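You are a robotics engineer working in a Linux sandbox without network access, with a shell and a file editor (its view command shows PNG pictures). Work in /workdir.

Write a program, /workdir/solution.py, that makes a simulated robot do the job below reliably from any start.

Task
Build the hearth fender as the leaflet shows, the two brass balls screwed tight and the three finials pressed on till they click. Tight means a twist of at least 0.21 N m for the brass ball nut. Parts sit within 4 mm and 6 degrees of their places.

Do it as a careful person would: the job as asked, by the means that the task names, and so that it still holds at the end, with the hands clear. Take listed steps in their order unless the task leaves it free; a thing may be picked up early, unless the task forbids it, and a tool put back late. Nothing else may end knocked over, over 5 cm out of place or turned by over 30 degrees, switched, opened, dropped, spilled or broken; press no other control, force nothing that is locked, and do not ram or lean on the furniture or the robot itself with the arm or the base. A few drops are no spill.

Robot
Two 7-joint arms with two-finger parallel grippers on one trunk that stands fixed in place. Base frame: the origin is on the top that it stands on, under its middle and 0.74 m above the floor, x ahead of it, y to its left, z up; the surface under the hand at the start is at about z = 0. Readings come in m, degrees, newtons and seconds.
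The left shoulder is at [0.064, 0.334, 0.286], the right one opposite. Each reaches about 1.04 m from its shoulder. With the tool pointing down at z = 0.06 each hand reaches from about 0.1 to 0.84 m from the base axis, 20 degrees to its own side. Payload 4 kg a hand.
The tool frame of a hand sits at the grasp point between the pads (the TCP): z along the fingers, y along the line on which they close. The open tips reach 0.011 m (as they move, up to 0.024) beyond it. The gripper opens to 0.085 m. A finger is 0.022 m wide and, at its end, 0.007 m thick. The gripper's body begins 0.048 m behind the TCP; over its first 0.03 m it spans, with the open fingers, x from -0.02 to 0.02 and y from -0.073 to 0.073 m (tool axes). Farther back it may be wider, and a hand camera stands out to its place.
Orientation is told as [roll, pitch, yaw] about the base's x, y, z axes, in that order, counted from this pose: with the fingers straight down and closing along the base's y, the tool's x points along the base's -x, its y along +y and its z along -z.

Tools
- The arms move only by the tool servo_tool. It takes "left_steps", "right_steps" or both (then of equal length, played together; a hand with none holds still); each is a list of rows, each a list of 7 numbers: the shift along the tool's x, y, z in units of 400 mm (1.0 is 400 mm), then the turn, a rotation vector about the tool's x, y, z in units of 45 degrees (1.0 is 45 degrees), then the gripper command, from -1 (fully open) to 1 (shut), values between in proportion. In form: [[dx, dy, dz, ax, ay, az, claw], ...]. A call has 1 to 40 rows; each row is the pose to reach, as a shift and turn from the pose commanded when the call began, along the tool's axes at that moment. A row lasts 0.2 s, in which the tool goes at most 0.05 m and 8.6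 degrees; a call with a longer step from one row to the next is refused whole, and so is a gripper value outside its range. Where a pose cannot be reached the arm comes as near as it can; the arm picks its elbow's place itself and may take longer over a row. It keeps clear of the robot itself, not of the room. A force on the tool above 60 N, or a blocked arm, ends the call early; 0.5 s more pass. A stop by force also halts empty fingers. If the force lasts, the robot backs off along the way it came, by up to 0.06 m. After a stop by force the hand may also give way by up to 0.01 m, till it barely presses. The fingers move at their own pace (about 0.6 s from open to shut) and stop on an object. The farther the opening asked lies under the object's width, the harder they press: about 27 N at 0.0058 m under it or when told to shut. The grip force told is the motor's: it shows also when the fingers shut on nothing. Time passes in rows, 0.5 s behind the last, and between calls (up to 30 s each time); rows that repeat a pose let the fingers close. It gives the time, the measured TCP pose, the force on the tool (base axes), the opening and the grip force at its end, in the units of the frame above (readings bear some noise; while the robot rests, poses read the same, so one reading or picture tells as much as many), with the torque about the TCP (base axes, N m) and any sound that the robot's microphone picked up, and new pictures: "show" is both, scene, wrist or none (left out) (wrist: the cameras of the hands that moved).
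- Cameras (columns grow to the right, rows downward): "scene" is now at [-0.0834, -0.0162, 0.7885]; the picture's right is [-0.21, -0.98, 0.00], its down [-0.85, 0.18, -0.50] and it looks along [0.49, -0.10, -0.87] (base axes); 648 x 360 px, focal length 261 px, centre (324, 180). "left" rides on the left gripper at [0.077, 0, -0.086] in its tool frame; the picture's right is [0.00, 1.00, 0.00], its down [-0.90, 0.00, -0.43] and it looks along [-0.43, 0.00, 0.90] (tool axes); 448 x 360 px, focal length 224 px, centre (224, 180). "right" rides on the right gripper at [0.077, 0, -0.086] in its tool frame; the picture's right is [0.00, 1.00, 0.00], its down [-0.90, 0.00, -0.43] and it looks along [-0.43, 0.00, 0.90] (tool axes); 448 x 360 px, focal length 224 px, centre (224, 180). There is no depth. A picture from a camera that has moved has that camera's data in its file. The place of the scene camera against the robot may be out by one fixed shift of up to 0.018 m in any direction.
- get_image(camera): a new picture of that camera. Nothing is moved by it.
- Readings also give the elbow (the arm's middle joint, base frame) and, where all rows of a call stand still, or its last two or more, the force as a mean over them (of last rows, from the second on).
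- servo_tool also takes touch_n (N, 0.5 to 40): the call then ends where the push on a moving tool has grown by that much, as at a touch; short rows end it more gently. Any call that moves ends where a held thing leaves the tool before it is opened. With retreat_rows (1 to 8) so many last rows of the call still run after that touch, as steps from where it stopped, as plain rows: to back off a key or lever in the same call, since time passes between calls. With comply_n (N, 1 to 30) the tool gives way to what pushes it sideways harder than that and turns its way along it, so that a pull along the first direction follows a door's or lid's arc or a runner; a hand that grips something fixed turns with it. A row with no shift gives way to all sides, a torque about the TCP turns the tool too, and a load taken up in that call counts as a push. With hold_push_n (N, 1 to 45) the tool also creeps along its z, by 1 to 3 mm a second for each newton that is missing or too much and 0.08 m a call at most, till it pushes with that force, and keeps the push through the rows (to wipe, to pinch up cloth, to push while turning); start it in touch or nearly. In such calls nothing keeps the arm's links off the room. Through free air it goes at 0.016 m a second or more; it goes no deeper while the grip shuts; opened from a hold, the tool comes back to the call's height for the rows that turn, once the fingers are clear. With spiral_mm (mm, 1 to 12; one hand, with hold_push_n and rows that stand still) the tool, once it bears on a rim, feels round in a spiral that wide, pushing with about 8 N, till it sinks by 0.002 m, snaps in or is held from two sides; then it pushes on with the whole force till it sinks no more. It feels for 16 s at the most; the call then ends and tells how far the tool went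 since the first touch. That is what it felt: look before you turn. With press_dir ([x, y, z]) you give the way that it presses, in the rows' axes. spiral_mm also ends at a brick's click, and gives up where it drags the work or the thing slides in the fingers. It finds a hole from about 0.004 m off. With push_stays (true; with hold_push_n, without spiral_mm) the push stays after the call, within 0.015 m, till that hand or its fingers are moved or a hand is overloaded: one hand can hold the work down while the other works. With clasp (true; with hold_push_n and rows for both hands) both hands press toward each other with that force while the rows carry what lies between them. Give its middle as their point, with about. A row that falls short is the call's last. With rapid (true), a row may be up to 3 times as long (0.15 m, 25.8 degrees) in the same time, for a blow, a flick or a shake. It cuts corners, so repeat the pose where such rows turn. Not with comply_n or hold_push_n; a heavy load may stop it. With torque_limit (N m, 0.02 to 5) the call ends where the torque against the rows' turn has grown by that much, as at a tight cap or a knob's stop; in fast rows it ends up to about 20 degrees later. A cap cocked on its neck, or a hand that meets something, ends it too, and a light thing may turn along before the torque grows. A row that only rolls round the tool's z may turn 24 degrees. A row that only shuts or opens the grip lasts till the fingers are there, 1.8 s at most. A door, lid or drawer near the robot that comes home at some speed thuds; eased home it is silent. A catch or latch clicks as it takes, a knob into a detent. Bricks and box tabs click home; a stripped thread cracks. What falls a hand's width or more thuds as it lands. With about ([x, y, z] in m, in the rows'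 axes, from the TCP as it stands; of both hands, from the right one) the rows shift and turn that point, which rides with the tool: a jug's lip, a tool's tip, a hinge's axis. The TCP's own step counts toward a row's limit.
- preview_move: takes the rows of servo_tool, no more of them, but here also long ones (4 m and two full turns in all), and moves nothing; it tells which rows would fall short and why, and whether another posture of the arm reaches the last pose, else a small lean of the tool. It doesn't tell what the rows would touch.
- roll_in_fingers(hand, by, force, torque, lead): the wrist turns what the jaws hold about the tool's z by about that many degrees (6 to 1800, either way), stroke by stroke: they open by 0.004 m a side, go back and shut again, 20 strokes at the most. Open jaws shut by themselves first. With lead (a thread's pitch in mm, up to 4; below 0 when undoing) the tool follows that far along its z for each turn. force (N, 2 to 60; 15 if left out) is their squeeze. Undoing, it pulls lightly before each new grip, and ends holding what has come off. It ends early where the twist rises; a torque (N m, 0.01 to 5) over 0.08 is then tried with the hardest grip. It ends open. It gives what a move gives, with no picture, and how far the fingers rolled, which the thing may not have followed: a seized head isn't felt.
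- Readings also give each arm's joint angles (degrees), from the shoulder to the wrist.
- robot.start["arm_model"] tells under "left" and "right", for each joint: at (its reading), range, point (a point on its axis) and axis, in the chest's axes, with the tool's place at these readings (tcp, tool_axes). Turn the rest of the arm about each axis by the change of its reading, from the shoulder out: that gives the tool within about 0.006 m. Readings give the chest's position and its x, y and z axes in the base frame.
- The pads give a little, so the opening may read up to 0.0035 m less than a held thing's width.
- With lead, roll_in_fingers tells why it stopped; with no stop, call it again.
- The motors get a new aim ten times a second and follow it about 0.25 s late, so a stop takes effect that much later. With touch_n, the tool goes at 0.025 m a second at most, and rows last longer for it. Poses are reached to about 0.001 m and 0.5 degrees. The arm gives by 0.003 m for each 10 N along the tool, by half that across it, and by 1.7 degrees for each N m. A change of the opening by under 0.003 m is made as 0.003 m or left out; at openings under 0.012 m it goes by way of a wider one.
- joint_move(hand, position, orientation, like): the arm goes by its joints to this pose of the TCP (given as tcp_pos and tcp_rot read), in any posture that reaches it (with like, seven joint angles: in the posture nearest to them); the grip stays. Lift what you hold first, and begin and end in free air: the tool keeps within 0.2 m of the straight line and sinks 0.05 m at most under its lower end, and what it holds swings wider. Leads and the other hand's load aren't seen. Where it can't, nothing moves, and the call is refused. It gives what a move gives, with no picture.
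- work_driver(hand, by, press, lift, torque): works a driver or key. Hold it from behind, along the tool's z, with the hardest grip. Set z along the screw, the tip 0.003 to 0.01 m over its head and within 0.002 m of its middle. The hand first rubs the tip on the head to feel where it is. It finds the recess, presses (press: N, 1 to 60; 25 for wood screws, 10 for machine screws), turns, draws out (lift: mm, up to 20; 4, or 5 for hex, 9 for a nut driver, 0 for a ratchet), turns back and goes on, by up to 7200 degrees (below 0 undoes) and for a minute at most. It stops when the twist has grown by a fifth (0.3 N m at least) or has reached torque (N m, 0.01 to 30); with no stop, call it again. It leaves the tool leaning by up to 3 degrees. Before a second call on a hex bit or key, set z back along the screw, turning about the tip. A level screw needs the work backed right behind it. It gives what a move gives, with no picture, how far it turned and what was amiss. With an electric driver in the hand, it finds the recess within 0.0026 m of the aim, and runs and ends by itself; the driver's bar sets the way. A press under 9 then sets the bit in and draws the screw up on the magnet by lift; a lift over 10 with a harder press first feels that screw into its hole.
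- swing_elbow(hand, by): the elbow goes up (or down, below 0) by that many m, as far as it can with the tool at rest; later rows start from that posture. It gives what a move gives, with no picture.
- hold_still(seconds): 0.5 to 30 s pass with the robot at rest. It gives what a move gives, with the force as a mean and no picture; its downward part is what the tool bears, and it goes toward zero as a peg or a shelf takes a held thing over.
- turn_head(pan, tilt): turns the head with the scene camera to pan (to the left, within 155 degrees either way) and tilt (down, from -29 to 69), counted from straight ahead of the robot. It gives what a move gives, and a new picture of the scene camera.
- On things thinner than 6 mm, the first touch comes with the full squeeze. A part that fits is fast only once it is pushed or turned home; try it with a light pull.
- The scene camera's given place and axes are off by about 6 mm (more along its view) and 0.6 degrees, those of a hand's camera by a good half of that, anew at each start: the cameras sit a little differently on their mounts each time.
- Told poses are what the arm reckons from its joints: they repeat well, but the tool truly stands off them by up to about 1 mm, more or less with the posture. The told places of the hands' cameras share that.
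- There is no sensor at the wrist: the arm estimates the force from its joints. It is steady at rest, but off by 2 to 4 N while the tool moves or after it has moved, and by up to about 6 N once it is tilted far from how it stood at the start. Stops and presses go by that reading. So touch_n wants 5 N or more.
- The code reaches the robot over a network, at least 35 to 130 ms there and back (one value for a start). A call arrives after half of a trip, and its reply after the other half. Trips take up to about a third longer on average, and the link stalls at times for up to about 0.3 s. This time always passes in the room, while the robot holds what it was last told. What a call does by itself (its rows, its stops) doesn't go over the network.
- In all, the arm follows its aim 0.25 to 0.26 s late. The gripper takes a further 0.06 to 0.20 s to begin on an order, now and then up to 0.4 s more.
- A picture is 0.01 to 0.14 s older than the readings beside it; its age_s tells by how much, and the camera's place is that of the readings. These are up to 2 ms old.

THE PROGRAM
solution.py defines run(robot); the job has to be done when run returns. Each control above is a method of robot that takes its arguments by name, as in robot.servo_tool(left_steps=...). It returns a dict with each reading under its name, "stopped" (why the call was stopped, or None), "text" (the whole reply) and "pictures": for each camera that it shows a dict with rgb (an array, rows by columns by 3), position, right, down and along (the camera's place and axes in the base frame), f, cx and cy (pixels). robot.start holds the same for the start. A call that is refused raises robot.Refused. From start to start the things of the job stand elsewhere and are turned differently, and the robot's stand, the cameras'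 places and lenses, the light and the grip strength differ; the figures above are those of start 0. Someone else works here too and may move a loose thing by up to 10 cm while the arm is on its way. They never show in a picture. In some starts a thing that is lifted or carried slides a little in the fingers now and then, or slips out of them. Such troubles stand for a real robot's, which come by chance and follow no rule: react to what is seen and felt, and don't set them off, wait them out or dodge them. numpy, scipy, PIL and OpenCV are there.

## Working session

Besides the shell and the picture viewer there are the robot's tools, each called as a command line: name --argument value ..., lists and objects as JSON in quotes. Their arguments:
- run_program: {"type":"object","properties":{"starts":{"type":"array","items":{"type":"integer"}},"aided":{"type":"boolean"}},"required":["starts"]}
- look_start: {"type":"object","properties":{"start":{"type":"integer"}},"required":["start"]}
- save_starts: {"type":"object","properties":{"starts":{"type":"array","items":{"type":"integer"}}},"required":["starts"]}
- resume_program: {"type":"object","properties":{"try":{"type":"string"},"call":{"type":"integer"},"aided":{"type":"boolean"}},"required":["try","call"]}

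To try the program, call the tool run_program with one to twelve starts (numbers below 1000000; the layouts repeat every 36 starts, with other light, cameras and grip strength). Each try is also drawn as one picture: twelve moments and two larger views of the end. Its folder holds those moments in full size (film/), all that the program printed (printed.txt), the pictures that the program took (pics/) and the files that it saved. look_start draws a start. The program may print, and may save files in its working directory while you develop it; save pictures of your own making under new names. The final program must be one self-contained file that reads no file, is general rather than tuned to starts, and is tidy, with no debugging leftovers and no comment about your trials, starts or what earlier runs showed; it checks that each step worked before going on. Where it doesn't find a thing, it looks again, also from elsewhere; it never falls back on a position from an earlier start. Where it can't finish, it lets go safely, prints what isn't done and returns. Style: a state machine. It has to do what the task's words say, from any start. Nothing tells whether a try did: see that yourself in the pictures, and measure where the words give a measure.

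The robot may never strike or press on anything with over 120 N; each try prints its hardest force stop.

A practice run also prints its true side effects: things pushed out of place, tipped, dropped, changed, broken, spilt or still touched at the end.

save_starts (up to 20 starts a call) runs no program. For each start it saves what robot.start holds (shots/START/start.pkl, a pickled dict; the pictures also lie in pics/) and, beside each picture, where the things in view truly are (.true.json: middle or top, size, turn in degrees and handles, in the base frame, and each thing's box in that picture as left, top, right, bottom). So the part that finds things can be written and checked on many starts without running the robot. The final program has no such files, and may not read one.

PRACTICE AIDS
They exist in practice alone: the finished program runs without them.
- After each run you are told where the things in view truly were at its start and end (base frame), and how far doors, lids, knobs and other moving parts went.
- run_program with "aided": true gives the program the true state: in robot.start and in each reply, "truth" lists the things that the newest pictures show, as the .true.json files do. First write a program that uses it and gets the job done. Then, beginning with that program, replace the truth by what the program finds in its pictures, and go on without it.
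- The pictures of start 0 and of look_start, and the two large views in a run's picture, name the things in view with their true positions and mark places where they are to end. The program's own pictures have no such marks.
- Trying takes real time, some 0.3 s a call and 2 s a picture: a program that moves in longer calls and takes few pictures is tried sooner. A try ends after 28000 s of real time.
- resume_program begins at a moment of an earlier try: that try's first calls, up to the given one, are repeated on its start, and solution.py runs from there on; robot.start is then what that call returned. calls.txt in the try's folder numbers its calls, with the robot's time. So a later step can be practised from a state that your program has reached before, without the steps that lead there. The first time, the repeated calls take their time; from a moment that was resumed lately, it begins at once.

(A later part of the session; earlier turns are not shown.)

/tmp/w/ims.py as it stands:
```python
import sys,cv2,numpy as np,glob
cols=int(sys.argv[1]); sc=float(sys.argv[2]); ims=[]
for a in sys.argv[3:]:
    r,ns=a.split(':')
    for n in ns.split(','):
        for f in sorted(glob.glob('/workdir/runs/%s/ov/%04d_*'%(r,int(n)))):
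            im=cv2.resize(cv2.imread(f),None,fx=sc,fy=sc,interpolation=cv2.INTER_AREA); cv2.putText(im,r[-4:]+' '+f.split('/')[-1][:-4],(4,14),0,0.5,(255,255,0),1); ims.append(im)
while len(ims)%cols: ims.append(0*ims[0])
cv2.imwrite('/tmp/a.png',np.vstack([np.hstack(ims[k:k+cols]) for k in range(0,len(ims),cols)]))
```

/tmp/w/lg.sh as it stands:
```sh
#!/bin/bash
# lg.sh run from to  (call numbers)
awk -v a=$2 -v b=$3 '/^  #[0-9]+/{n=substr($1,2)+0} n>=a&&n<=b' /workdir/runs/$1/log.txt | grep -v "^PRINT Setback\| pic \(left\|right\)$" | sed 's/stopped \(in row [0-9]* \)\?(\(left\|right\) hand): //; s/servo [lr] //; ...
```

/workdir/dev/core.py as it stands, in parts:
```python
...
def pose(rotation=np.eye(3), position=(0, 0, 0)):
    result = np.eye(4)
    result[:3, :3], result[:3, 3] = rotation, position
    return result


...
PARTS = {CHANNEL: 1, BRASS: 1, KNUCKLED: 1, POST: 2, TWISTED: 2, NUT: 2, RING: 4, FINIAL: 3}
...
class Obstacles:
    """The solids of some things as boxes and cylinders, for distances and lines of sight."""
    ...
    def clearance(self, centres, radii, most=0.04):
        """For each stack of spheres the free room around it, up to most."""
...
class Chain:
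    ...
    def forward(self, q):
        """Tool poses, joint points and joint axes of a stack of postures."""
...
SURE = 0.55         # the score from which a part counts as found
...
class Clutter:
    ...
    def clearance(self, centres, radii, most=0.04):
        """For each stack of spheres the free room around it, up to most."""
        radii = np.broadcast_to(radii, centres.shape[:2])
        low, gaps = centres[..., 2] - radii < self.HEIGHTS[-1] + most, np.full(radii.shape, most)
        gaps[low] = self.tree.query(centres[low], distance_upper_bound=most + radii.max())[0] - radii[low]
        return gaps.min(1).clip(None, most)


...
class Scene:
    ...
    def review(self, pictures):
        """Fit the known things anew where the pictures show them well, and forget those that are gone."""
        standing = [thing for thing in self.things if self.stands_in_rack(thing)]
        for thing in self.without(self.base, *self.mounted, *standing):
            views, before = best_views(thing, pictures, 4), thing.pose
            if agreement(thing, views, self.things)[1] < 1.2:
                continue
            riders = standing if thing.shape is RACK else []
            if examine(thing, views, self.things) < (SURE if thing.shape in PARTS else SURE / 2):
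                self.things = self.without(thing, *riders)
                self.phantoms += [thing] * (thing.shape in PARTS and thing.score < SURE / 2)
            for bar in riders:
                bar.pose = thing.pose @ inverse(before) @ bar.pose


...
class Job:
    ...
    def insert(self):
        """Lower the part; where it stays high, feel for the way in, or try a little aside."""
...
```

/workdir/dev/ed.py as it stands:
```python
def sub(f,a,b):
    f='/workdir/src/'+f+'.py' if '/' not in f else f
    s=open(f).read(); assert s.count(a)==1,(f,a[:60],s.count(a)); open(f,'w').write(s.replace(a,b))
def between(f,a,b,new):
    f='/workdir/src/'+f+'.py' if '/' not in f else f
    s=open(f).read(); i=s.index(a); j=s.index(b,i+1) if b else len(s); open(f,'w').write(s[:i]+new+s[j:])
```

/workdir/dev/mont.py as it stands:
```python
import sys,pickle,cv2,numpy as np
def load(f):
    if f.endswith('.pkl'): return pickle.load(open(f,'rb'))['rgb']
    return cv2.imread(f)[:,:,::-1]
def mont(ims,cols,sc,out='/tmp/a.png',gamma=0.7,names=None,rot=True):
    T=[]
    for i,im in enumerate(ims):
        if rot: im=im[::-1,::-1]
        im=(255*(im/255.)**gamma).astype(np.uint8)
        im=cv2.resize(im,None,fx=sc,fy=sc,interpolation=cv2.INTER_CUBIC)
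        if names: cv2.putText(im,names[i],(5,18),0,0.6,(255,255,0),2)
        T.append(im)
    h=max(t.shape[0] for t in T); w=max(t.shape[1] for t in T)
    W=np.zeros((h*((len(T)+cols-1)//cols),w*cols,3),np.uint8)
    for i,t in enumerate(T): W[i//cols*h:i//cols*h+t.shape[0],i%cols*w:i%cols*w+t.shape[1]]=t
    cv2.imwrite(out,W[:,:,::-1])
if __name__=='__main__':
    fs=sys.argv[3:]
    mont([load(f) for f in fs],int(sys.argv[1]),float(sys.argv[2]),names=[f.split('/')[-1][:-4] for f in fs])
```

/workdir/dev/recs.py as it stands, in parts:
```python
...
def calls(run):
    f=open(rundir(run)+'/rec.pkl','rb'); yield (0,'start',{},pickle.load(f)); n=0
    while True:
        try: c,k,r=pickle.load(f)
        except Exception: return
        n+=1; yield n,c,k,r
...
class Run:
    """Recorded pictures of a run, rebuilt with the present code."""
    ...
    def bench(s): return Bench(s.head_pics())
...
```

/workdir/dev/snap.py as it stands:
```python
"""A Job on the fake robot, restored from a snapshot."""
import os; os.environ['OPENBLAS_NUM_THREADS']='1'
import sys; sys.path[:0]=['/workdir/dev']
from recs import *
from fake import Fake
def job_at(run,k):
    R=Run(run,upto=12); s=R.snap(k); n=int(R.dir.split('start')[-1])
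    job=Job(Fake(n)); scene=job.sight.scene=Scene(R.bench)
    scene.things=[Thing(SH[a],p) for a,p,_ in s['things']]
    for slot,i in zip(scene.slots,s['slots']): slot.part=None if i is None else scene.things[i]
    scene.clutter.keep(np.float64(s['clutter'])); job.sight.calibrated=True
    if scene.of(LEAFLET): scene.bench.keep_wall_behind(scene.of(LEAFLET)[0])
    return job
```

```bash
cd /workdir && /tmp/w/lg.sh 020_start131 586 684 150 | grep -v "joint\|^==" | cut -c1-150 | head -70
```

```text
  #586 roll_ l t1289 [.4083 -.0114 .2358] [0.0 0.2 -70.4] F [0.4 -0.5 -1.3] g .0439  fingers rolled: 910.0 / strokes: 6
  #587 roll_ l t1349 [.4088 -.0112 .2339] [0.5 -0.6 -70.3] F [-0.2 -0.6 -1.2] g .0439  fingers rolled: 720.0 / strokes: 5
  #588 roll_ l t1412 [.4079 -.0104 .2327] [-0.8 -0.2 90.9] F [0.6 -1.1 -0.7] g .0439  fingers rolled: 553.0 / strokes: 6 / stopped: the twist at the w
  height 1.1
  #589 t1413 [.4079 -.0104 .2326] [-0.8 -0.2 90.9] F [0.7 -1.1 -0.6] g .0468  
  #590 t1417 [.4073 -.0104 .311] [-0.8 -0.2 90.9] F [0.7 0.4 -2.4] g .0468 T15 
PRINT Step 7: a brass ball nut is in place
  move brass ball nut [.189 -.064 .018] z[0.0 0.0 1.0] 0.97 left to [0.3 -.025 0.0] cost 0.6 grip [0.0 0.0 .033] lean 0 open .055
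  #591 t1436 [.4074 -.0104 .3108] [-0.8 -0.2 90.9] F [0.7 0.3 -2.4] g .0547  
  #594 t1445 [.1897 -.0639 .1043] [0.2 0.2 -150.1] F [-0.1 -0.8 -1.1] g .0547  
  pre brass ball nut [.191 -.063 .017] z[-0.0 -0.0 1.0] 0.97 support 0.57 like [0.93 0.0] moved [1.0 0.5 -0.0] [0.0 -0.0 0.0] err [1.5 -0.1 -0.5] 
  #597 t1446 [.1897 -.0627 .0775] [-0.1 0.0 -149.8] F [0.4 -0.6 -0.1] g .0547  
  #598 t1449 [.1906 -.0628 .0339] [-0.1 0.0 -149.8] F [0.3 -0.8 0.5] g .0547 T10 
  #599 t1451 [.1906 -.0626 .0338] [-0.1 0.0 -149.8] F [0.4 -1.1 0.6] g .0305  
  #600 t1454 [.1911 -.0631 .089] [-0.1 0.0 -149.8] F [0.5 0.1 -1.5] g .0305 T18 
  #602 t1457 [0.3 -.0249 .0897] [0.2 -0.1 -119.8] F [0.3 -0.2 -2.9] g .0305  
  put lean 0 cost 0.2
  TRUE side brass ball nut in tool [-1.2 -0.4 0.3] tilt 0 believed 0 gap .0305
  load mid [0.3 0.9 0.3] rot [-0.2 0.0 0.0] err [1.8 0.7 -0.0]
  #605 t1458 [.299 -.0249 .0887] [0.2 -0.1 -119.8] F [0.7 -0.4 -3.0] g .0305  
  #606 t1462 [.2989 -.0242 .0341] [-0.3 0.1 -120.3] F [0.7 -0.9 -1.0] g .0305 T7 
  #607 t1463 [.299 -.0243 .0342] [-0.7 -0.2 -120.3] F [0.8 -1.1 -0.4] g .0468  
  #608 t1467 [.2989 -.0239 .1123] [-0.7 -0.2 -120.3] F [1.3 -0.3 -2.2] g .0468 T15 
  #610 t1469 [.299 -.0243 .1122] [-0.5 0.0 -120.3] F [0.4 -1.2 -1.3] g .0852  
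  move brass ball nut [.299 -.026 .018] z[0.0 0.0 1.0] 0.98 left to [.314 -.017 .009] cost 2.8 grip [-.007 -.004 .031] lean 35 open .055
  #622 t1526 [.2644 -.0061 .1263] [0.1 1.5 150.0] F [-0.1 -0.9 1.0] g .0552  
  #625 t1532 [.258 -0.05 .0883] [0.0 -35.0 29.9] F [-0.4 0.0 -0.7] g .0552  
  pre brass ball nut [.298 -.026 .017] z[0.0 -0.0 1.0] 0.98 support 0.69 like [0.94 0.0] moved [-0.8 -0.3 -0.1] [0.0 0.0 -0.0] err [0.2 -0.4 -0.6] 
  #628 t1534 [.2692 -.0429 .0677] [0.0 -35.0 30.4] F [-0.4 0.2 -1.7] g .0552  
  #629 t1536 [.2908 -.0307 .0309] [-0.1 -35.0 30.0] F [0.1 -0.1 -1.8] g .0552 T10 
  #630 t1537 [.2916 -.0309 .0308] [-0.1 -35.0 30.0] F [-0.2 0.8 -1.5] g .0552  
  #631 t1539 [.2916 -.0308 .0309] [-0.1 -35.0 30.0] F [-0.1 1.2 -1.4] g .0307  
  #632 t1542 [.2913 -.0303 .086] [-0.1 -35.0 30.0] F [0.2 0.5 -3.2] g .0307 T18 
  #634 t1553 [.2917 -.0297 .082] [0.0 34.9 -150.0] F [0.6 0.4 -2.8] g .0307  
  put lean 35 cost 1.3
  TRUE side brass ball nut in tool [-0.2 0.1 -0.2] tilt 70 believed 70 gap .0307
  load mid [1.1 0.5 0.8] rot [-0.1 0.1 0.0] err [1.6 0.4 -0.1]
  #637 t1555 [.2908 -.0306 .0826] [0.0 34.9 -150.0] F [0.3 -0.1 -3.5] g .0307  
  #638 t1558 [.2899 -0.03 .0295] [0.0 35.0 -150.0] F [0.3 0.9 -1.1] g .0307 T7 TOUCH
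  #639 t1560 [.2899 -0.03 .0294] [0.0 35.0 -150.0] F [0.5 0.9 -1.4] g .0463  
  #640 t1564 [.2548 -.0507 .0949] [0.0 34.9 -150.1] F [-0.5 0.3 -2.0] g .0463 T15 
  #642 t1566 [.255 -.0505 .0947] [0.0 35.0 -150.0] F [-0.6 0.3 -2.0] g .0852  
  move brass ball nut [.293 -.038 .016] z[-0.81 -0.47 -0.35] 0.97 left to [.292 -.011 .009] cost 1.6 grip [-.014 0.0 .023] lean 35 open .055
  #653 t1604 [.2684 -.0519 .1267] [-0.2 -33.6 29.9] F [1.3 0.3 -1.5] g .0552  
  #655 t1606 [.2499 -.0632 .0845] [0.0 -35.5 30.0] F [1.4 0.5 -1.7] g .0552  
  pre brass ball nut [.292 -.039 .016] z[-0.79 -0.51 -0.35] 0.97 support 0.62 like [0.92 0.0] moved [-0.6 -0.8 1.7] [-2.5 0.0 -0.0] err [-0.1 -1.7 1.1
  #658 t1608 [.2613 -.0571 .063] [-1.2 -34.9 33.4] F [-0.1 0.1 -1.3] g .0552  
  #659 t1610 [.2833 -.0442 .028] [-0.8 -35.5 32.8] F [-0.3 0.6 -1.1] g .0552 T10 
  #660 t1612 [.283 -.0454 .0299] [-1.1 -35.6 32.9] F [0.6 -0.8 3.9] g .0295  
  #661 t1615 [.2834 -.0441 .0825] [-0.9 -35.5 32.8] F [-0.2 0.2 -3.7] g .0295 T18 
  #663 t1619 [.2994 -.0242 .0849] [0.0 4.9 119.9] F [0.1 -1.1 -1.7] g .0295  
  put lean 5 cost 0.2
  #666 t1620 [.2644 -.0603 .085] [0.0 4.9 119.9] F [0.3 -1.1 -1.6] g .0295  
  TRUE side brass ball nut in tool [-0.2 -0.7 3.3] tilt 71 believed 70 gap .0295
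  load mid [0.2 0.7 0.2] rot [-0.0 0.0 -0.1] err [-1.1 -0.8 3.1]
  #668 t1622 [.3005 -.0238 .0847] [0.0 4.9 120.0] F [0.7 -1.8 -2.6] g .0295  
  #669 t1626 [.3007 -.0254 .0363] [0.0 4.9 119.9] F [0.3 0.1 0.3] g .0295 T7 TOUCH
  #670 t1627 [.3007 -.0254 .0362] [0.0 4.9 119.9] F [0.8 -0.3 0.0] g .0473  
  #671 t1631 [.2977 -.0205 .1141] [0.0 4.9 119.9] F [0.7 -0.9 -1.9] g .0473 T15 
  #673 t1632 [.2977 -.0204 .1139] [0.0 4.9 119.9] F [0.6 -0.9 -1.9] g .0852  
  move brass ball nut [.302 -.031 .015] z[0.41 -0.91 0.03] 0.98 right to [.292 -.039 .009] cost 1.0 grip [-.013 0.0 .023] lean 14 open .055
```

```bash
cd /workdir && grep -n "SETBACK" -B6 runs/020_start121/log.txt | cut -c1-330; cat dev/truth.py; cat src/b2_kinematics.py
```

```text
826-  #577 joint r t1109 [0.7018, -0.0526, 0.434] [1.8, 26.6, -142.2] F [2.3, 1.8, 1.9] g 0.0851  
827-  #578 joint r t1112 [0.5655, -0.0453, 0.5191] [2.9, 23.3, -135.1] F [0.2, 1.0, 1.4] g 0.0851  
828-  #579 joint r t1113 [0.4227, -0.0734, 0.5764] [4.7, 20.5, -128.2] F [0.5, 0.5, -0.2] g 0.0851  
829-  #580 joint r t1114 [0.288, -0.1361, 0.6033] [5.1, 17.5, -123.0] F [2.2, 0.4, 1.3] g 0.0851  
830-  #581 joint r t1116 [0.3414, -0.1417, 0.6488] [8.6, 32.7, -132.1] F [-0.3, 0.3, -0.2] g 0.0851  
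831-  #582 joint r t1117 [0.3635, -0.1467, 0.6695] [9.6, 38.2, -136.1] F [-0.2, 0.7, 0.7] g 0.0851  the right upper arm leant on something, up to 42 N / hardest press of base, trunk or arm so far: 41 N / stops so far: 1 / stopped (right hand): the arm was blocked (upper arm on something outside); th
832:!! SETBACK the right arm was stopped on its way: stopped (right hand): the arm was blocked (upper arm on something outside); the commanded pose is now the measured one
from core import *
SH={s.name:s for s in (BASE,POST,TWISTED,KNUCKLED,CHANNEL,BRASS,RING,NUT,FINIAL,RACK,RING_BLOCK)}
def thing_of(t):
    n=t['name']; c=np.array(t['centre'],float); yaw=t['yaw']; tilt=t['tilt']
    if n=='fender leaflet':
        p=shift(c[0],c[1],0)@turn(EZ,yaw)@shift(y=-0.0965); return Thing(LEAFLET,p)
    if n not in SH:
        s=np.array(t['size'])/2/MM
        return Thing(Shape(n,None,[box((-s[0],s[0]),(-s[1],s[1]),(-s[2],s[2]))]),shift(*c)@turn(EZ,yaw))
    sh=SH[n]; R=turn(EZ,yaw)
    if sh is RING: R=R@turn(EX,90) if t['foot_top_z'][1]>0.03 else R
    elif sh is FINIAL and tilt>30: R=turn(EZ,yaw+180)@turn(EY,tilt)
    elif sh in BARS and tilt>30: R=turn(EZ,yaw-90)@turn(EY,tilt)
    return Thing(sh,shift(*c)@R@shift(*-sh.middle))
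# ----------------------------------------------------------------------------- kinematics

def spins(axis, angles):
    """Rotation matrices about one axis."""
    k = np.cross(np.eye(3), axis)
    angles = np.asarray(angles)[..., None, None]
    return np.eye(3) + np.sin(angles) * k + (1 - np.cos(angles)) * (k @ k)


def zyz(r):
    """Both sets of z-y-z angles of a stack of rotations."""
    a = np.arctan2(r[..., 1, 2], r[..., 0, 2])
    b = np.arccos(np.clip(r[..., 2, 2], -1, 1))
    c = np.arctan2(r[..., 2, 1], -r[..., 2, 0])
    return np.stack([a, b, c], -1), np.stack([a + np.pi, -b, c + np.pi], -1)


class Chain:
    """The joints of one arm, with angles in radians."""

    def __init__(self, model, chest):
        self.points = carry(chest, model["point"])
        self.axes = unit(np.array(model["axis"]) @ chest[:3, :3].T)
        self.tool = chest @ aimed(model["tool_axes"][2], model["tool_axes"][0], model["tcp"])
        self.limits = np.radians(model["range"])
        tool, points, axes = self.forward(-np.radians([model["at"]]))
        self.tool, self.points, self.axes = tool[0], points[0], axes[0]
        self.signs = np.sign([self.axes[j, 1 if j % 2 else 2] for j in range(7)])
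        self.shoulder = np.append(self.points[0, :2], self.points[1, 2])
        self.upper, self.fore = np.diff(self.points[[1, 3, 5], 2])
        self.hand = self.tool[2, 3] - self.points[5, 2]

    def forward(self, q):
        """Tool poses, joint points and joint axes of a stack of postures."""
        count = len(q)
        rotation, offset = np.tile(np.eye(3), (count, 1, 1)), np.zeros((count, 3))
        points, axes = np.empty((count, 7, 3)), np.empty((count, 7, 3))
        for j in range(7):
            points[:, j] = rotation @ self.points[j] + offset
            axes[:, j] = rotation @ self.axes[j]
            rotation = rotation @ spins(self.axes[j], q[:, j])
            offset = points[:, j] - rotation @ self.points[j]
        tools = np.tile(np.eye(4), (count, 1, 1))
        tools[:, :3, :3] = rotation @ self.tool[:3, :3]
        tools[:, :3, 3] = rotation @ self.tool[:3, 3] + offset
        return tools, points, axes

    def slack(self, q):
        """How far the postures are from the nearest joint limit."""
        return np.minimum(q - self.limits[:, 0], self.limits[:, 1] - q).min(-1)

    def follow(self, q, target, rounds=4):
        """The postures next to q that reach the target, and which of them do."""
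        for k in range(rounds + 1):
            tools, points, axes = self.forward(q)
            twist = rotvec(target[..., :3, :3] @ tools[:, :3, :3].transpose(0, 2, 1))
            error = np.hstack([target[..., :3, 3] - tools[:, :3, 3], 0.3 * twist])
            if k == rounds:
                return q, np.linalg.norm(error, axis=1) < 1.5 * MM
            jacobian = np.concatenate([np.cross(axes, tools[:, None, :3, 3] - points), 0.3 * axes], 2)
            normal = jacobian.transpose(0, 2, 1) @ jacobian + 1e-5 * np.eye(6)
            q = q + np.clip((jacobian @ np.linalg.solve(normal, error[..., None]))[..., 0], -0.4, 0.4)

    def chord(self, target):
        return target[:3, 3] - self.hand * target[:3, 2] - self.shoulder

    def spans(self, target):
        """Whether the arm is long enough, and not too long, for the target."""
        return 0.2 < np.linalg.norm(self.chord(target)) < self.upper + self.fore - 3 * MM

    def postures(self, target):
        """Postures with the elbow up that reach the target, over the elbow's whole swing."""
        if not self.spans(target):
            return np.zeros((0, 7))
        chord = self.chord(target)
        reach = np.linalg.norm(chord)
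        axis = chord / reach
        along = (self.upper ** 2 - self.fore ** 2 + reach ** 2) / (2 * reach)
        up = unit(EZ - axis[2] * axis + 1e-6 * EX)
        swing = np.radians(np.arange(-90, 91, 15))[:, None]
        out = np.cos(swing) * up + np.sin(swing) * np.cross(axis, up)
        elbow = along * axis + np.sqrt(self.upper ** 2 - along ** 2) * out
        upper, fore = unit(elbow), unit(chord - elbow)
        hinge = self.signs[3] * unit(np.cross(upper, fore))
        bend = self.signs[3] * np.radians(angle(upper, fore))
        first = np.stack([np.cross(hinge, upper), hinge, upper], -1)
        last = (first @ spins(EY, bend)).transpose(0, 2, 1) @ target[:3, :3] @ self.tool[:3, :3].T
        q = np.vstack([np.column_stack([a, bend, b]) for a in zyz(first) for b in zyz(last)])
        q = (q * self.signs + np.pi) % (2 * np.pi) - np.pi
        q = q[self.slack(q) > 0]
        if len(q):
            q, reached = self.follow(q, target)
            q = q[reached & (self.slack(q) > np.radians(3))]
        return q
```

View /workdir/runs/020_start121/film.png

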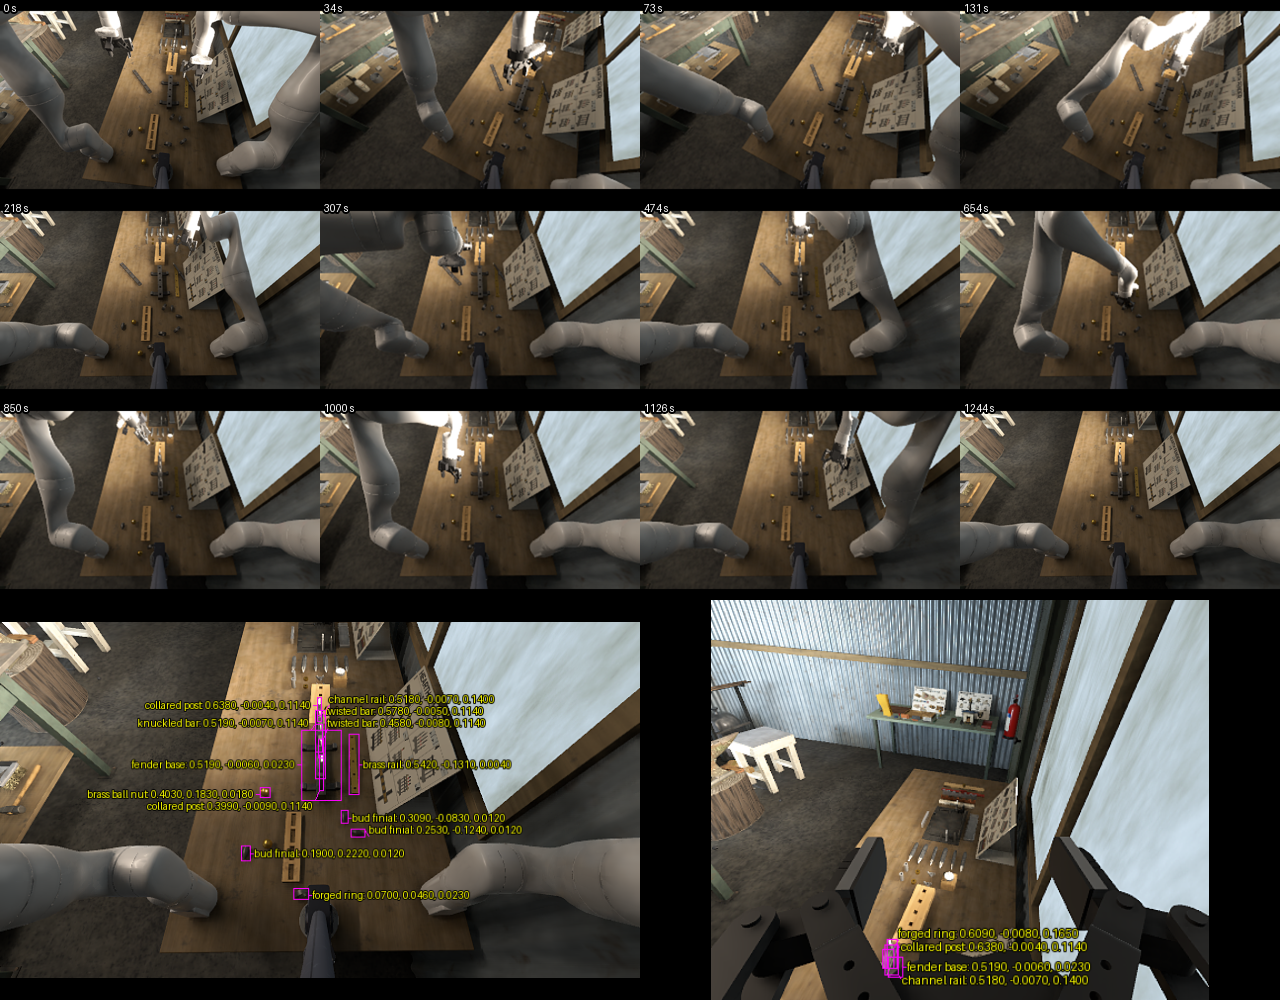

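```bash
cd /workdir && /tmp/w/lg.sh 020_start137 533 730 170 | grep -v "joint [lr] t[0-9]* \[[^]]*\] \[[^]]*\] F \[[^]]*\] g [.0-9]* *$\|^== \(grip\|lift\|bring\|approach\|choose\)\|^    [a-z]\|put lean" | sed 's/ F \[[^]]*\]//; s/brass ball //' | awk '!/^  #/ || /TOUCH|heard|left the/' | cut -c1-165 | head -90
```

```text
== look_again
  move nut [0.49 -.351 .018] z[-0.0 0.0 1.0] 0.98 right to slot 11 cost 0.5 grip [0.0 0.0 .033] lean 0 open .055
  pre nut [.491 -.351 .017] z[0.0 -0.0 1.0] 0.98 support 0.62 like [0.94 0.0] moved [1.1 -0.2 -0.0] [0.0 0.0 -0.0] err [147.4 -196.2 -0.5] 
  #543 joint r t1065 [.4721 -.1801 .3251] [0.1 -0.2 -47.0] g 0.0  heard: thud / the held thing left the tool; the commanded pose is now the measured one
!! SETBACK the right arm was stopped on its way: the held thing left the tool; the commanded pose is now the measured one
== recover
== look_again
== study
== look_again
  move nut [.345 -.156 .018] z[-0.0 0.0 1.0] 0.97 right to slot 11 cost 0.5 grip [0.0 0.0 .033] lean 0 open .055
  pre nut [.344 -.155 .017] z[-0.0 0.0 1.0] 0.97 support 0.6 like [0.93 0.0] moved [-0.7 1.0 -0.0] [-0.0 -0.0 -0.0] err [0.3 -0.1 -0.5] 
  #577 t1134 [.3445 -.1547 .088] [0.0 0.0 104.9] g 0.0 T18 the held thing left the tool; the commanded pose is now the measured one
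!! SETBACK the nut has slipped out
== recover
== look_again
== study
== look_again
== study
== look_again
  move nut [.308 -.224 .017] z[0.0 -0.0 1.0] 0.59 left to slot 11 cost 1.3 grip [0.0 0.0 .033] lean 0 open .055
  pre nut [.311 -.223 .017] z[-0.0 0.0 1.0] 0.59 support 0.59 like [0.92 0.06] moved [3.0 1.0 -0.0] [-0.0 -0.0 -0.0] err [2.8 1.0 3.5] 
== align
  load mid [0.1 0.1 0.0] rot [-0.0 0.0 0.0] err [-17.1 210.5 246.5]
  fender True 0.59 [-0.6 -2.4 0.0] [0.0 0.0 0.2] err [1.9 -1.5 0.0]
== insert
  #648 t1256 [.3649 -.0401 .2487] [0.2 0.0 146.3] g 0.03 T8 TOUCH
  #654 t1279 [.3628 -.0398 .2478] [-0.2 0.3 146.3] g .0296 T8 TOUCH
  #660 t1302 [.3681 -.0425 .2468] [0.3 0.0 146.2] g .0296 T8 TOUCH
  height 15.8
== withdraw
== align
  load mid [0.2 1.1 0.1] rot [-0.1 0.0 0.0] err [-16.0 209.3 247.1]
  fender True 0.7 [2.7 -0.3 0.0] [0.0 0.0 -0.7] err [2.4 1.2 0.0]
== insert
  #675 t1335 [.3652 -.0364 .2496] [0.1 0.3 115.2] g .0296 T8 TOUCH
  #681 t1357 [.3635 -.0342 .2494] [-0.1 0.3 115.5] g .0296 T8 TOUCH
  #687 t1380 [.3658 -.0398 .2482] [0.0 0.1 115.3] g .0296 T8 TOUCH
  height 15.8
== withdraw
!! SETBACK the nut does not go in
== recover
== put_aside
== set_down
  TRUE side nut in tool [-1.1 -0.1 5.3] tilt 66 believed 0 gap .0296
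  load mid [0.0 0.6 0.0] rot [-0.0 0.0 0.0] err [1.1 -0.7 5.3]
  #696 t1411 [.5253 .4276 .0382] [-0.1 -0.4 179.9] g .0296 T7 TOUCH
== release
== verify
== look_again
  sits 6 False [0.0 0.0] err [0.5 0.9 0.3]
  sits 7 False [0.0 0.0] err [0.0 0.5 0.3]
  sits 8 False [0.0 0.0] err [0.6 -2.4 0.3]
```

```bash
cd /workdir && grep -h "sits" runs/020_start*/log.txt | awk '{print $2,$3,$4,$5}' | sort -n | awk '{printf "%s; ", $0} END{print ""}' | sed 's/True//g; s/\[//g; s/\]//g; s/,//g' | fold -w 220; /tmp/w/lg.sh 020_start113 579 950 170 | grep "move\|pre \|TRUE side\|height\|SETBACK\|heard" | sed 's/ F \[[^]]*\]//; s/bud //' | cut -c1-160
```

```text
0  0.75 0.02; 0  0.85 0.0; 0  0.88 0.01; 0  0.9 0.0; 0  0.91 0.04; 0  0.92 0.03; 0  0.92 0.1; 0  0.93 0.04; 0  0.94 0.01; 0  0.94 0.01; 0  0.94 0.06; 1  0.77 0.09; 1  0.82 0.0; 1  0.82 0.2; 1  0.84 0.0; 1  0.84 0.0; 1  0
.88 0.01; 1  0.88 0.05; 1  0.89 0.19; 1  0.94 0.04; 1  0.95 0.0; 1  0.96 0.04; 2  0.68 0.08; 2  0.79 0.04; 2  0.8 0.03; 2  0.8 0.06; 2  0.92 0.0; 2  0.92 0.13; 2  0.93 0.01; 2  0.93 0.01; 2  0.93 0.03; 2  0.94 0.02; 2  0
.94 0.02; 3  0.7 0.02; 3  0.79 0.04; 3  0.79 0.0; 3  0.8 0.01; 3  0.81 0.0; 3  0.81 0.0; 3  0.85 0.03; 3  0.86 0.03; 3  0.87 0.0; 3  0.89 0.18; 3  0.9 0.01; 4  0.73 0.04; 4  0.74 0.04; 4  0.84 0.03; 4  0.85 0.0; 4  0.86 
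0.08; 4  0.9 0.02; 4  0.91 0.02; 4  0.91 0.03; 4  0.92 0.02; 4  0.93 0.0; 4  0.95 0.02; 5  0.7 0.05; 5  0.7 0.11; 5  0.74 0.09; 5  0.77 0.03; 5  0.77 0.05; 5  0.78 0.24; 5  0.9 0.09; 5  0.91 0.06; 5  0.94 0.06; 5  0.94 0
.11; 6 False 0.0 0.0; 6 False 0.17 0.22; 6  0.58 0.15; 6  0.63 0.1; 6  0.63 0.41; 6  0.76 0.04; 6  0.83 0.29; 6  0.84 0.18; 6  0.86 0.05; 6  0.95 0.0; 6  0.96 0.0; 6  0.97 0.02; 7 False 0.0 0.0; 7 False 0.0 0.0; 7  0.64 
0.06; 7  0.71 0.03; 7  0.81 0.17; 7  0.83 0.1; 7  0.84 0.03; 7  0.85 0.43; 7  0.92 0.0; 7  0.95 0.02; 7  0.96 0.05; 7  0.97 0.01; 7  0.97 0.04; 8 False 0.0 0.0; 8 False 0.0 0.0; 8 False 0.0 0.0; 8 False 0.0 0.12; 8  0.7 
0.31; 8  0.71 0.25; 8  0.79 0.16; 8  0.79 0.39; 8  0.85 0.18; 8  0.9 0.08; 8  0.92 0.13; 8  0.94 0.0; 8  0.96 0.0; 8  0.97 0.0; 9 False 0.0 0.02; 9 False 0.0 0.0; 9 False 0.0 0.0; 9  0.7 0.04; 9  0.79 0.04; 9  0.8 0.02; 
9  0.8 0.1; 9  0.86 0.2; 9  0.87 0.05; 9  0.96 0.02; 9  0.96 0.07; 9  0.96 0.11; 10  0.87 0.04; 10  0.92 0.0; 10  0.92 0.16; 10  0.93 0.01; 10  0.94 0.02; 10  0.94 0.02; 10  0.94 0.05; 10  0.94 0.06; 10  0.94 0.07; 
  move finial [.144 -.203 .012] z[0.09 1.0 0.02] 0.78 right to slot 13 cost 3.6 grip [-.014 0.0 .028] lean 44 open .048
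!! SETBACK the finial is not where it was
  pre finial [.144 -.203 .012] z[0.09 1.0 0.02] 0.78 support 0.42 like [0.89 0.16] moved [0.0 0.0 0.0] [0.0 -0.0 -1.1] err [-2.2 -1.5 0.1] 
  move finial [.144 -.203 .012] z[0.1 0.99 0.02] 0.76 right to slot 13 cost 3.6 grip [-.014 0.0 .028] lean 44 open .048
  pre finial [.145 -.205 .012] z[0.2 0.98 0.02] 0.76 support 0.69 like [0.96 0.2] moved [-0.0 0.5 -2.2] [6.0 -0.0 -0.2] err [-0.8 -4.1 0.1] 
  TRUE side finial in tool [2.6 -0.5 -3.5] tilt 1 believed 0 gap .0235
  height -2.7
  height 6.2
  TRUE side finial in tool [3.0 -1.2 -2.6] tilt 3 believed 0 gap .0235
  height -3.5
  height 7.1
!! SETBACK the finial does not go in
  TRUE side finial in tool [3.6 -0.7 -2.8] tilt 87 believed 89 gap .0235
  move finial [.223 0.05 .012] z[0.19 0.96 -0.22] 0.87 right to slot 13 cost 5.0 grip [-.016 -0.0 .023] lean 38 open .048
  pre finial [.224 .055 .012] z[0.17 0.96 -0.22] 0.87 support 0.53 like [0.76 0.03] moved [-1.1 -0.6 4.9] [-1.3 -0.0 0.3] err [1.8 4.7 0.0] 
  TRUE side finial in tool [-3.8 -0.9 3.2] tilt 14 believed 0 gap .024
  height 5.5
  #751 t1844 [.3287 .0677 .2229] [-1.2 66.2 164.0] g .0233 P26 heard: snap
  height 1.8
  move finial [.343 -.321 .012] z[0.31 0.87 -0.38] 0.61 right to slot 14 cost 6.2 grip [-.016 -0.0 .021] lean 37 open .048
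!! SETBACK the finial is not where it was
  pre finial [.343 -.321 .012] z[0.31 0.87 -0.38] 0.61 support 0.43 like [0.76 0.09] moved [0.0 0.0 0.0] [-0.0 -0.0 -8.0] err [0.2 4.4 0.1] 
  move finial [.343 -.324 .012] z[0.32 0.94 -0.14] 0.77 right to slot 14 cost 4.9 grip [-.016 0.0 .023] lean 33 open .048
  pre finial [.344 -.325 .012] z[0.42 0.89 -0.14] 0.77 support 0.52 like [0.93 0.08] moved [0.1 0.7 -0.5] [6.2 -0.1 -1.6] err [1.0 -0.2 0.0] 
  #792 joint_move REFUSED it found no way there; nothing moved
  TRUE side finial in tool [-0.0 -0.7 -0.0] tilt 11 believed 0 gap .0235
  height 3.3
  #806 t1950 [.3313 .1242 .2179] [-1.1 66.5 179.4] g .0235 P26 heard: snap
  height -3.0
  move finial [.526 -.391 .011] z[0.53 0.79 -0.3] 0.88 right to [.165 .018 .012] cost 1.6 grip [-.016 0.0 .017] lean 17 open .048
  pre finial [.525 -.393 .011] z[0.54 0.79 -0.3] 0.88 support 0.63 like [0.96 0.0] moved [0.6 0.2 -1.9] [0.8 0.0 1.1] err [-1.1 -1.9 1.0] 
  TRUE side finial in tool [1.1 -0.8 1.0] tilt 87 believed 89 gap .0235
  move finial [.178 -.005 .011] z[0.47 -0.83 -0.31] 0.98 left to [.175 .021 .012] cost 1.3 grip [-.016 0.0 .017] lean 18 open .048
  pre finial [0.18 -.006 .011] z[0.49 -0.81 -0.31] 0.98 support 0.69 like [0.96 0.0] moved [-0.7 0.6 2.1] [-1.2 -0.0 0.1] err [1.3 -2.4 1.1] 
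  TRUE side finial in tool [-2.8 0.5 2.4] tilt 86 believed 89 gap .0233
  move finial [.175 -.001 .011] z[0.03 -0.98 -0.2] 0.99 left to [.175 -.021 .012] cost 1.5 grip [-.016 0.0 .018] lean 11 open .048
  pre finial [.175 -.001 .011] z[0.01 -0.98 -0.2] 0.99 support 0.68 like [0.95 0.01] moved [0.1 0.5 -0.2] [0.9 0.0 -0.3] err [1.3 -1.3 0.9] 
  TRUE side finial in tool [0.4 0.2 1.5] tilt 93 believed 89 gap .0233
  move finial [.175 -0.0 .011] z[0.02 0.97 -0.25] 0.96 right to [.165 -.018 .012] cost 1.3 grip [-.016 -0.0 .017] lean 14 open .048
  pre finial [.174 -0.0 .011] z[0.01 0.97 -0.25] 0.96 support 0.62 like [0.97 0.01] moved [0.1 0.9 -0.3] [-0.4 -0.0 0.2] err [-0.2 -2.4 0.9] 
  TRUE side finial in tool [2.8 0.5 0.5] tilt 89 believed 89 gap .0233
  move finial [.176 .001 .012] z[0.41 0.91 0.02] 0.86 right to slot 15 cost 4.0 grip [-.015 0.0 .026] lean 34 open .048
```

```bash
cd /workdir && /tmp/w/lg.sh 020_start113 636 662 170 | cut -c1-170; grep -h -B3 "heard: snap" runs/020_start*/log.txt | grep "hold_push" | sed 's/.*hold_push_n.: //' | cut -c1-20 | sort | uniq -c;  python3 /tmp/w/ims.py 3 0.55 020_start113:$(ls runs/020_start113/ov | awk -F_ '$1>579&&$1<652{printf "%s%d", (n++?",":""), $1}')
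```

```text
  #636 t1635 [.3352 .0696 .2702] [0.5 45.0 164.5] F [-0.4 1.9 -0.7] g .0235  
  put lean 45 cost 1.2
== align
  #639 t1637 [.3853 .0704 .271] [0.2 45.3 164.3] F [-0.3 2.2 0.5] g .0235  
  TRUE side bud finial in tool [2.6 -0.5 -3.5] tilt 1 believed 0 gap .0235
  load mid [-0.7 0.9 -0.4] rot [-0.0 -0.1 -0.0] err [-0.5 -1.3 -4.5]
  #641 t1638 [.335 .0706 .2706] [0.1 45.1 164.8] F [-0.9 2.7 -1.7] g .0235  
  TRUE over bud finial in tool [3.1 -1.1 -2.5] tilt 1 believed 0 gap .0235
  fender True 0.4 [2.5 -4.8 0.0] [0.0 0.0 1.1] err [-4.2 0.4 0.0]
== insert
  #643 t1640 [.3305 .067 .2706] [-0.5 44.9 165.4] F [-0.8 2.6 -0.7] g .0235  
  #644 t1642 [.3308 .0684 .2428] [0.2 45.0 165.8] F [-1.3 2.2 -0.9] g .0235 T8 
  #645 t1642 [.3298 .0671 .2419] [0.2 45.0 165.8] F [-1.0 2.2 -1.1] g .0235 T8 
  #646 t1645 [.3321 .0675 .2229] [-0.1 45.3 165.3] F [0.2 1.3 0.6] g .0235 T8 TOUCH
  height -2.7
== click
  #647 t1647 [.3317 .0677 .2217] [-0.3 46.0 165.1] F [0.1 -0.3 17.5] g .0235 P18 
  #648 t1649 [.3318 .0677 .2216] [-0.3 46.2 165.1] F [-0.8 -1.7 25.3] g .0235 P26 
  #649 t1650 [.3318 .0678 .2215] [-0.3 46.4 165.0] F [-1.6 -2.6 33.1] g .0235 P34 
  #650 t1652 [.332 .0678 .2214] [-0.4 46.6 164.9] F [-2.4 -3.8 41.1] g .0235 P42 
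  #651 t1653 [.3317 .0679 .2226] [-0.2 45.4 165.3] F [0.6 1.3 4.4] g .0235 P3 
  #652 t1656 [.3316 .0674 .2318] [-0.1 45.3 165.3] F [0.7 2.4 -0.7] g .0235 T8 
  height 6.2
== withdraw
  #653 t1659 [.3303 .068 .2716] [0.1 44.8 166.1] F [0.3 3.4 0.0] g .0235 T18 
== bring
  #654 joint r t1661 [.3302 .0644 .3415] [-0.2 45.1 -179.7] F [-0.7 3.0 0.4] g .0235  
  #655 joint r t1662 [.3297 .0643 .2704] [0.1 45.2 -179.1] F [0.5 3.4 -0.1] g .0235  
  #656 t1663 [.3299 .0644 .2708] [0.1 45.1 -179.2] F [0.7 3.2 -0.2] g .0235  
  put lean 45 cost 1.0
== align
  #659 t1665 [.3798 .0635 .2706] [-0.4 45.0 -179.6] F [0.0 2.8 -2.4] g .0235  
  TRUE side bud finial in tool [3.0 -1.2 -2.6] tilt 3 believed 0 gap .0235
  load mid [-0.4 0.4 -0.2] rot [-0.0 -0.0 -0.0] err [-0.7 -1.6 -4.1]
  #661 t1666 [.3307 .0648 .2709] [0.3 44.9 -179.2] F [-0.3 1.1 -1.2] g .0235  
  TRUE over bud finial in tool [3.3 -1.3 -2.1] tilt 3 believed 0 gap .0235
  fender True 0.6 [0.0 1.8 0.0] [0.0 0.0 -0.1] err [-2.3 0.4 0.0]
== insert
      6 18} 
     15 18} heard: snap
      6 26} heard: snap
```

View /tmp/a.png

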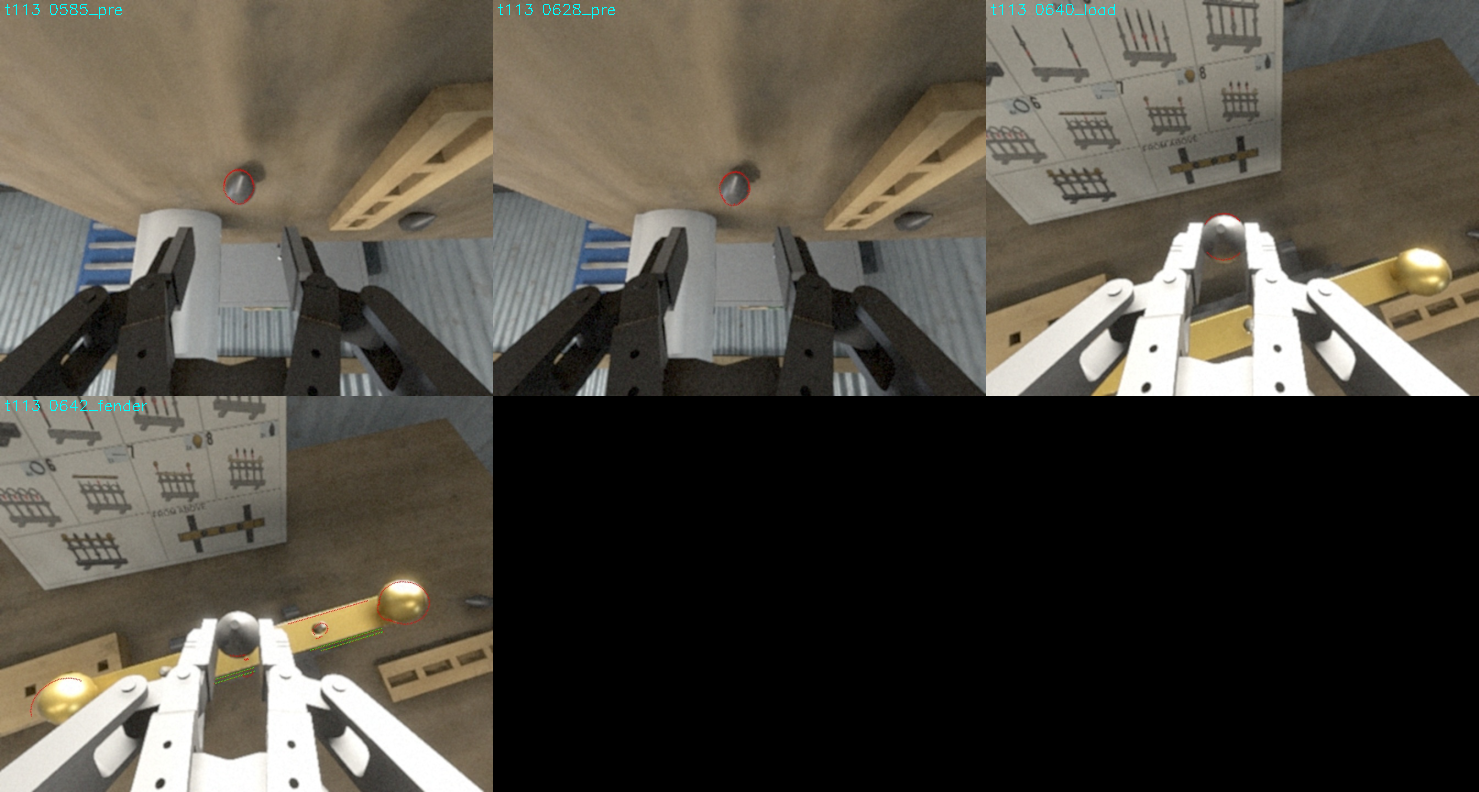

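```bash
cd /workdir && cp -r src /tmp/w/src_020 && python3 - <<'EOF'
import sys; sys.path.insert(0,'dev')
from ed import *
sub('d_scene','''                self.phantoms += [thing] * (thing.shape in PARTS and thing.score < SURE / 2)
''','''                if thing.shape in PARTS and thing.score < SURE / 2:
                    self.phantoms.append(thing)
''')
EOF
grep -n "\] \* \|\] \*= " src/*.py | grep -v "np\.\|\* MM\|CELL\|axis\|heading" | cut -c1-170; cat dev/recs.py; cat > /tmp/w/wall.py <<'EOF'
import sys; sys.path[:0]=['/workdir/dev']
from snap import *
np.set_printoptions(precision=3,suppress=True,linewidth=150)
job=job_at('020_start121',-1); sc=job.scene
print(sc.bench.axes,sc.bench.low,sc.bench.high,[w.pose[:3,3] for w in sc.bench.walls])
R=Run('020_start121',upto=590)
arm=job.arms[1]; W=Obstacles(sc.bench.walls)
for n in range(576,585):
    r=R.calls[n][2]
    if 'right_joint angles' not in r: continue
    q=np.radians(r['right_joint angles']); t,p,a=arm.chain.forward(q[None])
    print(n,np.degrees(q),'elbow',p[0,3],r['right_elbow'],'wall',W.clearance(p[:,3:4],np.zeros(1),0.3),R.calls[n][1].get('like') and np.round(R.calls[n][1]['like']))
print(p[0])
EOF
python3 /tmp/w/wall.py
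```

```text
src/c2_fitting.py:17:    turns = sides[:, 0] * offsets[..., 1] - sides[:, 1] * offsets[..., 0]
src/c2_fitting.py:68:        normals = unit((uv[edge, 1] - uv[edge, 0])[:, ::-1] * (1, -1))
src/c2_fitting.py:91:        uv = picture.project(carry(self.thing.pose, self.points))[:, None] + offsets[:, None] * self.normals[:, None]
src/c2_fitting.py:107:        worth = (kind * strength / (strength + 0.15))[:, 1:-1] * peak
src/c2_fitting.py:158:                normal += slopes.T @ (weight[:, None] * slopes) - pulls @ rims.T @ slopes
src/c3_search.py:60:        weights = slopes @ way[:2] * (unit(slopes) @ way[:2]) ** 6
src/c3_search.py:228:    centres = [thing.middle] + [carry(thing.pose, KNUCKLE * EZ)] * (shape is KNUCKLED)
src/c3_search.py:230:    behind_a_bar = [thing.pose @ shift(y=0.02)] * (shape is LEAFLET)
src/c3_search.py:310:    blobs = ndimage.label(ndimage.binary_fill_holes(lookup(picture.tones[part.shape.tone] * usable, uv) > 0.5))[0]
src/d_scene.py:74:        self.base.pose = aimed(EZ, at[:3, 0], at[:3, 3] * (1, 1, 0))
src/e_arm.py:211:        poses = line(self.tool, target, step) + [target] * rest
src/e_arm.py:235:            self.play([self.tool] * 2)
src/f_plans.py:72:    return shift(*up / up[2] * max(0.0, TIP_ROOM - carry(tool, corners)[:, 2].min())) @ tool
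src/h_job.py:158:        offset = (inverse(arm.tool) @ tool)[:3, 3] * (1, 0, 1)
src/h_job.py:232:        closing = unit(self.put.poses[1][:3, 1] * (1, 1, 0))
import sys; sys.path[:0]=['/workdir/dev']
import pickle,glob,gzip
from core import *
def rundir(run): return sorted(glob.glob('/workdir/runs/%s*'%run))[0]
def calls(run):
    f=open(rundir(run)+'/rec.pkl','rb'); yield (0,'start',{},pickle.load(f)); n=0
    while True:
        try: c,k,r=pickle.load(f)
        except Exception: return
        n+=1; yield n,c,k,r
def tool_of(r,side):
    return pose(Rotation.from_euler("xyz",r[side+"_tcp_rot"],degrees=True).as_matrix()@TOOL_DOWN,r[side+"_tcp_pos"])
from mont import mont
from truth import thing_of,SH
SH['leaflet']=LEAFLET
class L0:
    def __init__(s,r): s.reply=r
class Run:
    """Recorded pictures of a run, rebuilt with the present code."""
    def __init__(s,run,upto=10**9):
        s.dir=rundir(run); s.raw={}; s.heads=[]; s.cams={k:Camera() for k in('left','right','scene')}; s.truth={}; s.replies={}; s.first=None
        for n,c,k,r in calls(run):
            if n>upto: break
            if isinstance(r,str): continue
            if n==0: s.link=L0(r); s.arms={k:Arm(s.link,k) for k in('left','right')}; s.arms['left'].other,s.arms['right'].other=s.arms['right'],s.arms['left']; last=r; s.first=r.get('truth')
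            if 'left_tcp_pos' in r: last={a:b for a,b in r.items() if a!='pictures'}
            if c=='turn_head': s.heads.append((last,r['pictures']['scene']))
            if c=='get_image': s.raw[n]=(k['camera'],last,r['pictures'][k['camera']]); s.truth[n]=r.get('truth')
        s.snaps=sorted(glob.glob(s.dir+'/snap*'))
    def head_pics(s):
        P=[]
        for reply,data in s.heads[:2]:
            s.link.reply=reply; p=Picture(data,s.cams['scene'],[Thing(MAST,np.eye(4))]+[x for a in s.arms.values() for x in a.body(a.q)]); p.camera.learn(p); P.append(p)
        return P
    def bench(s): return Bench(s.head_pics())
    def snap(s,k=0): return pickle.load(gzip.open(s.snaps[k]))
    def calibrated(s):
        for k,(e,c) in s.snap()['cams'].items(): s.cams[k].error=e
        return s
    def pic(s,n,learn=False):
        side,reply,data=s.raw[n]; s.link.reply=reply; a=s.arms[side]
        p=Picture(data,s.cams[side],a.in_own_picture()+a.other.body(a.other.q)+[Thing(MAST,np.eye(4))],s.bench); p.n=n; p.side=side
        if learn: p.camera.learn(p)
        return p
    def survey_pics(s):
        n0=s.snap()['n'] if s.snaps else 10**9
        P=[s.pic(n) for n in s.raw if n<=n0]
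        for p in P:
            if p.eye[2]>0.42: p.camera.learn(p)
        return P
    def true_things(s,upto=None):
        n0=upto or (s.snap()['n'] if s.snaps else 10**9); out={}
        for tr in [s.first]+[s.truth[n] for n in s.raw if n<=n0]:
            for t in tr or (): out[t['name'],tuple(np.round(t['centre'],2))]=t
        return list(out.values())
def overlay(p,things,sc=2,box=None,others=None,gamma=0.7):
    im=np.uint8(255*(p.rgb/255)**gamma); im=cv2.resize(im,None,fx=sc,fy=sc,interpolation=cv2.INTER_CUBIC)
    for t in things:
        o=Outline(t,p,Obstacles([x for x in (others or things) if x is not t]))
        for (u,v),k in zip((p.project(carry(t.pose,o.points))+0.5)*sc-0.5,o.outer):
            cv2.circle(im,(int(u*4),int(v*4)),2,(255,0,0) if k else (0,255,0),-1,shift=2)
    if box is not None:
        c=(p.project(np.array(box[0]))+.5)*sc; im=cv2.getRectSubPix(im,(box[1],box[2]),(float(round(c[0])),float(round(c[1]))))
    return im
def tone_image(p):
    t=p.tones; return np.uint8((np.dstack([t['wood']+t['brass'],t['brass']+0.35*t['bench'],t['iron']]).clip(0,1)*255)*(0.3+0.7*p.clear*(0.5+0.5*p.over_bench))[...,None])
[[ 1. -0.  0.]
 [ 0.  1.  0.]] [-0.08  -0.408] [1.992 0.416] [array([ 0.956, -0.408,  0.   ])]Traceback (most recent call last):
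  File "/tmp/w/wall.py", line 9, in <module>
    r=R.calls[n][2]
      ^^^^^^^
AttributeError: 'Run' object has no attribute 'calls'. Did you mean: 'cams'?
```

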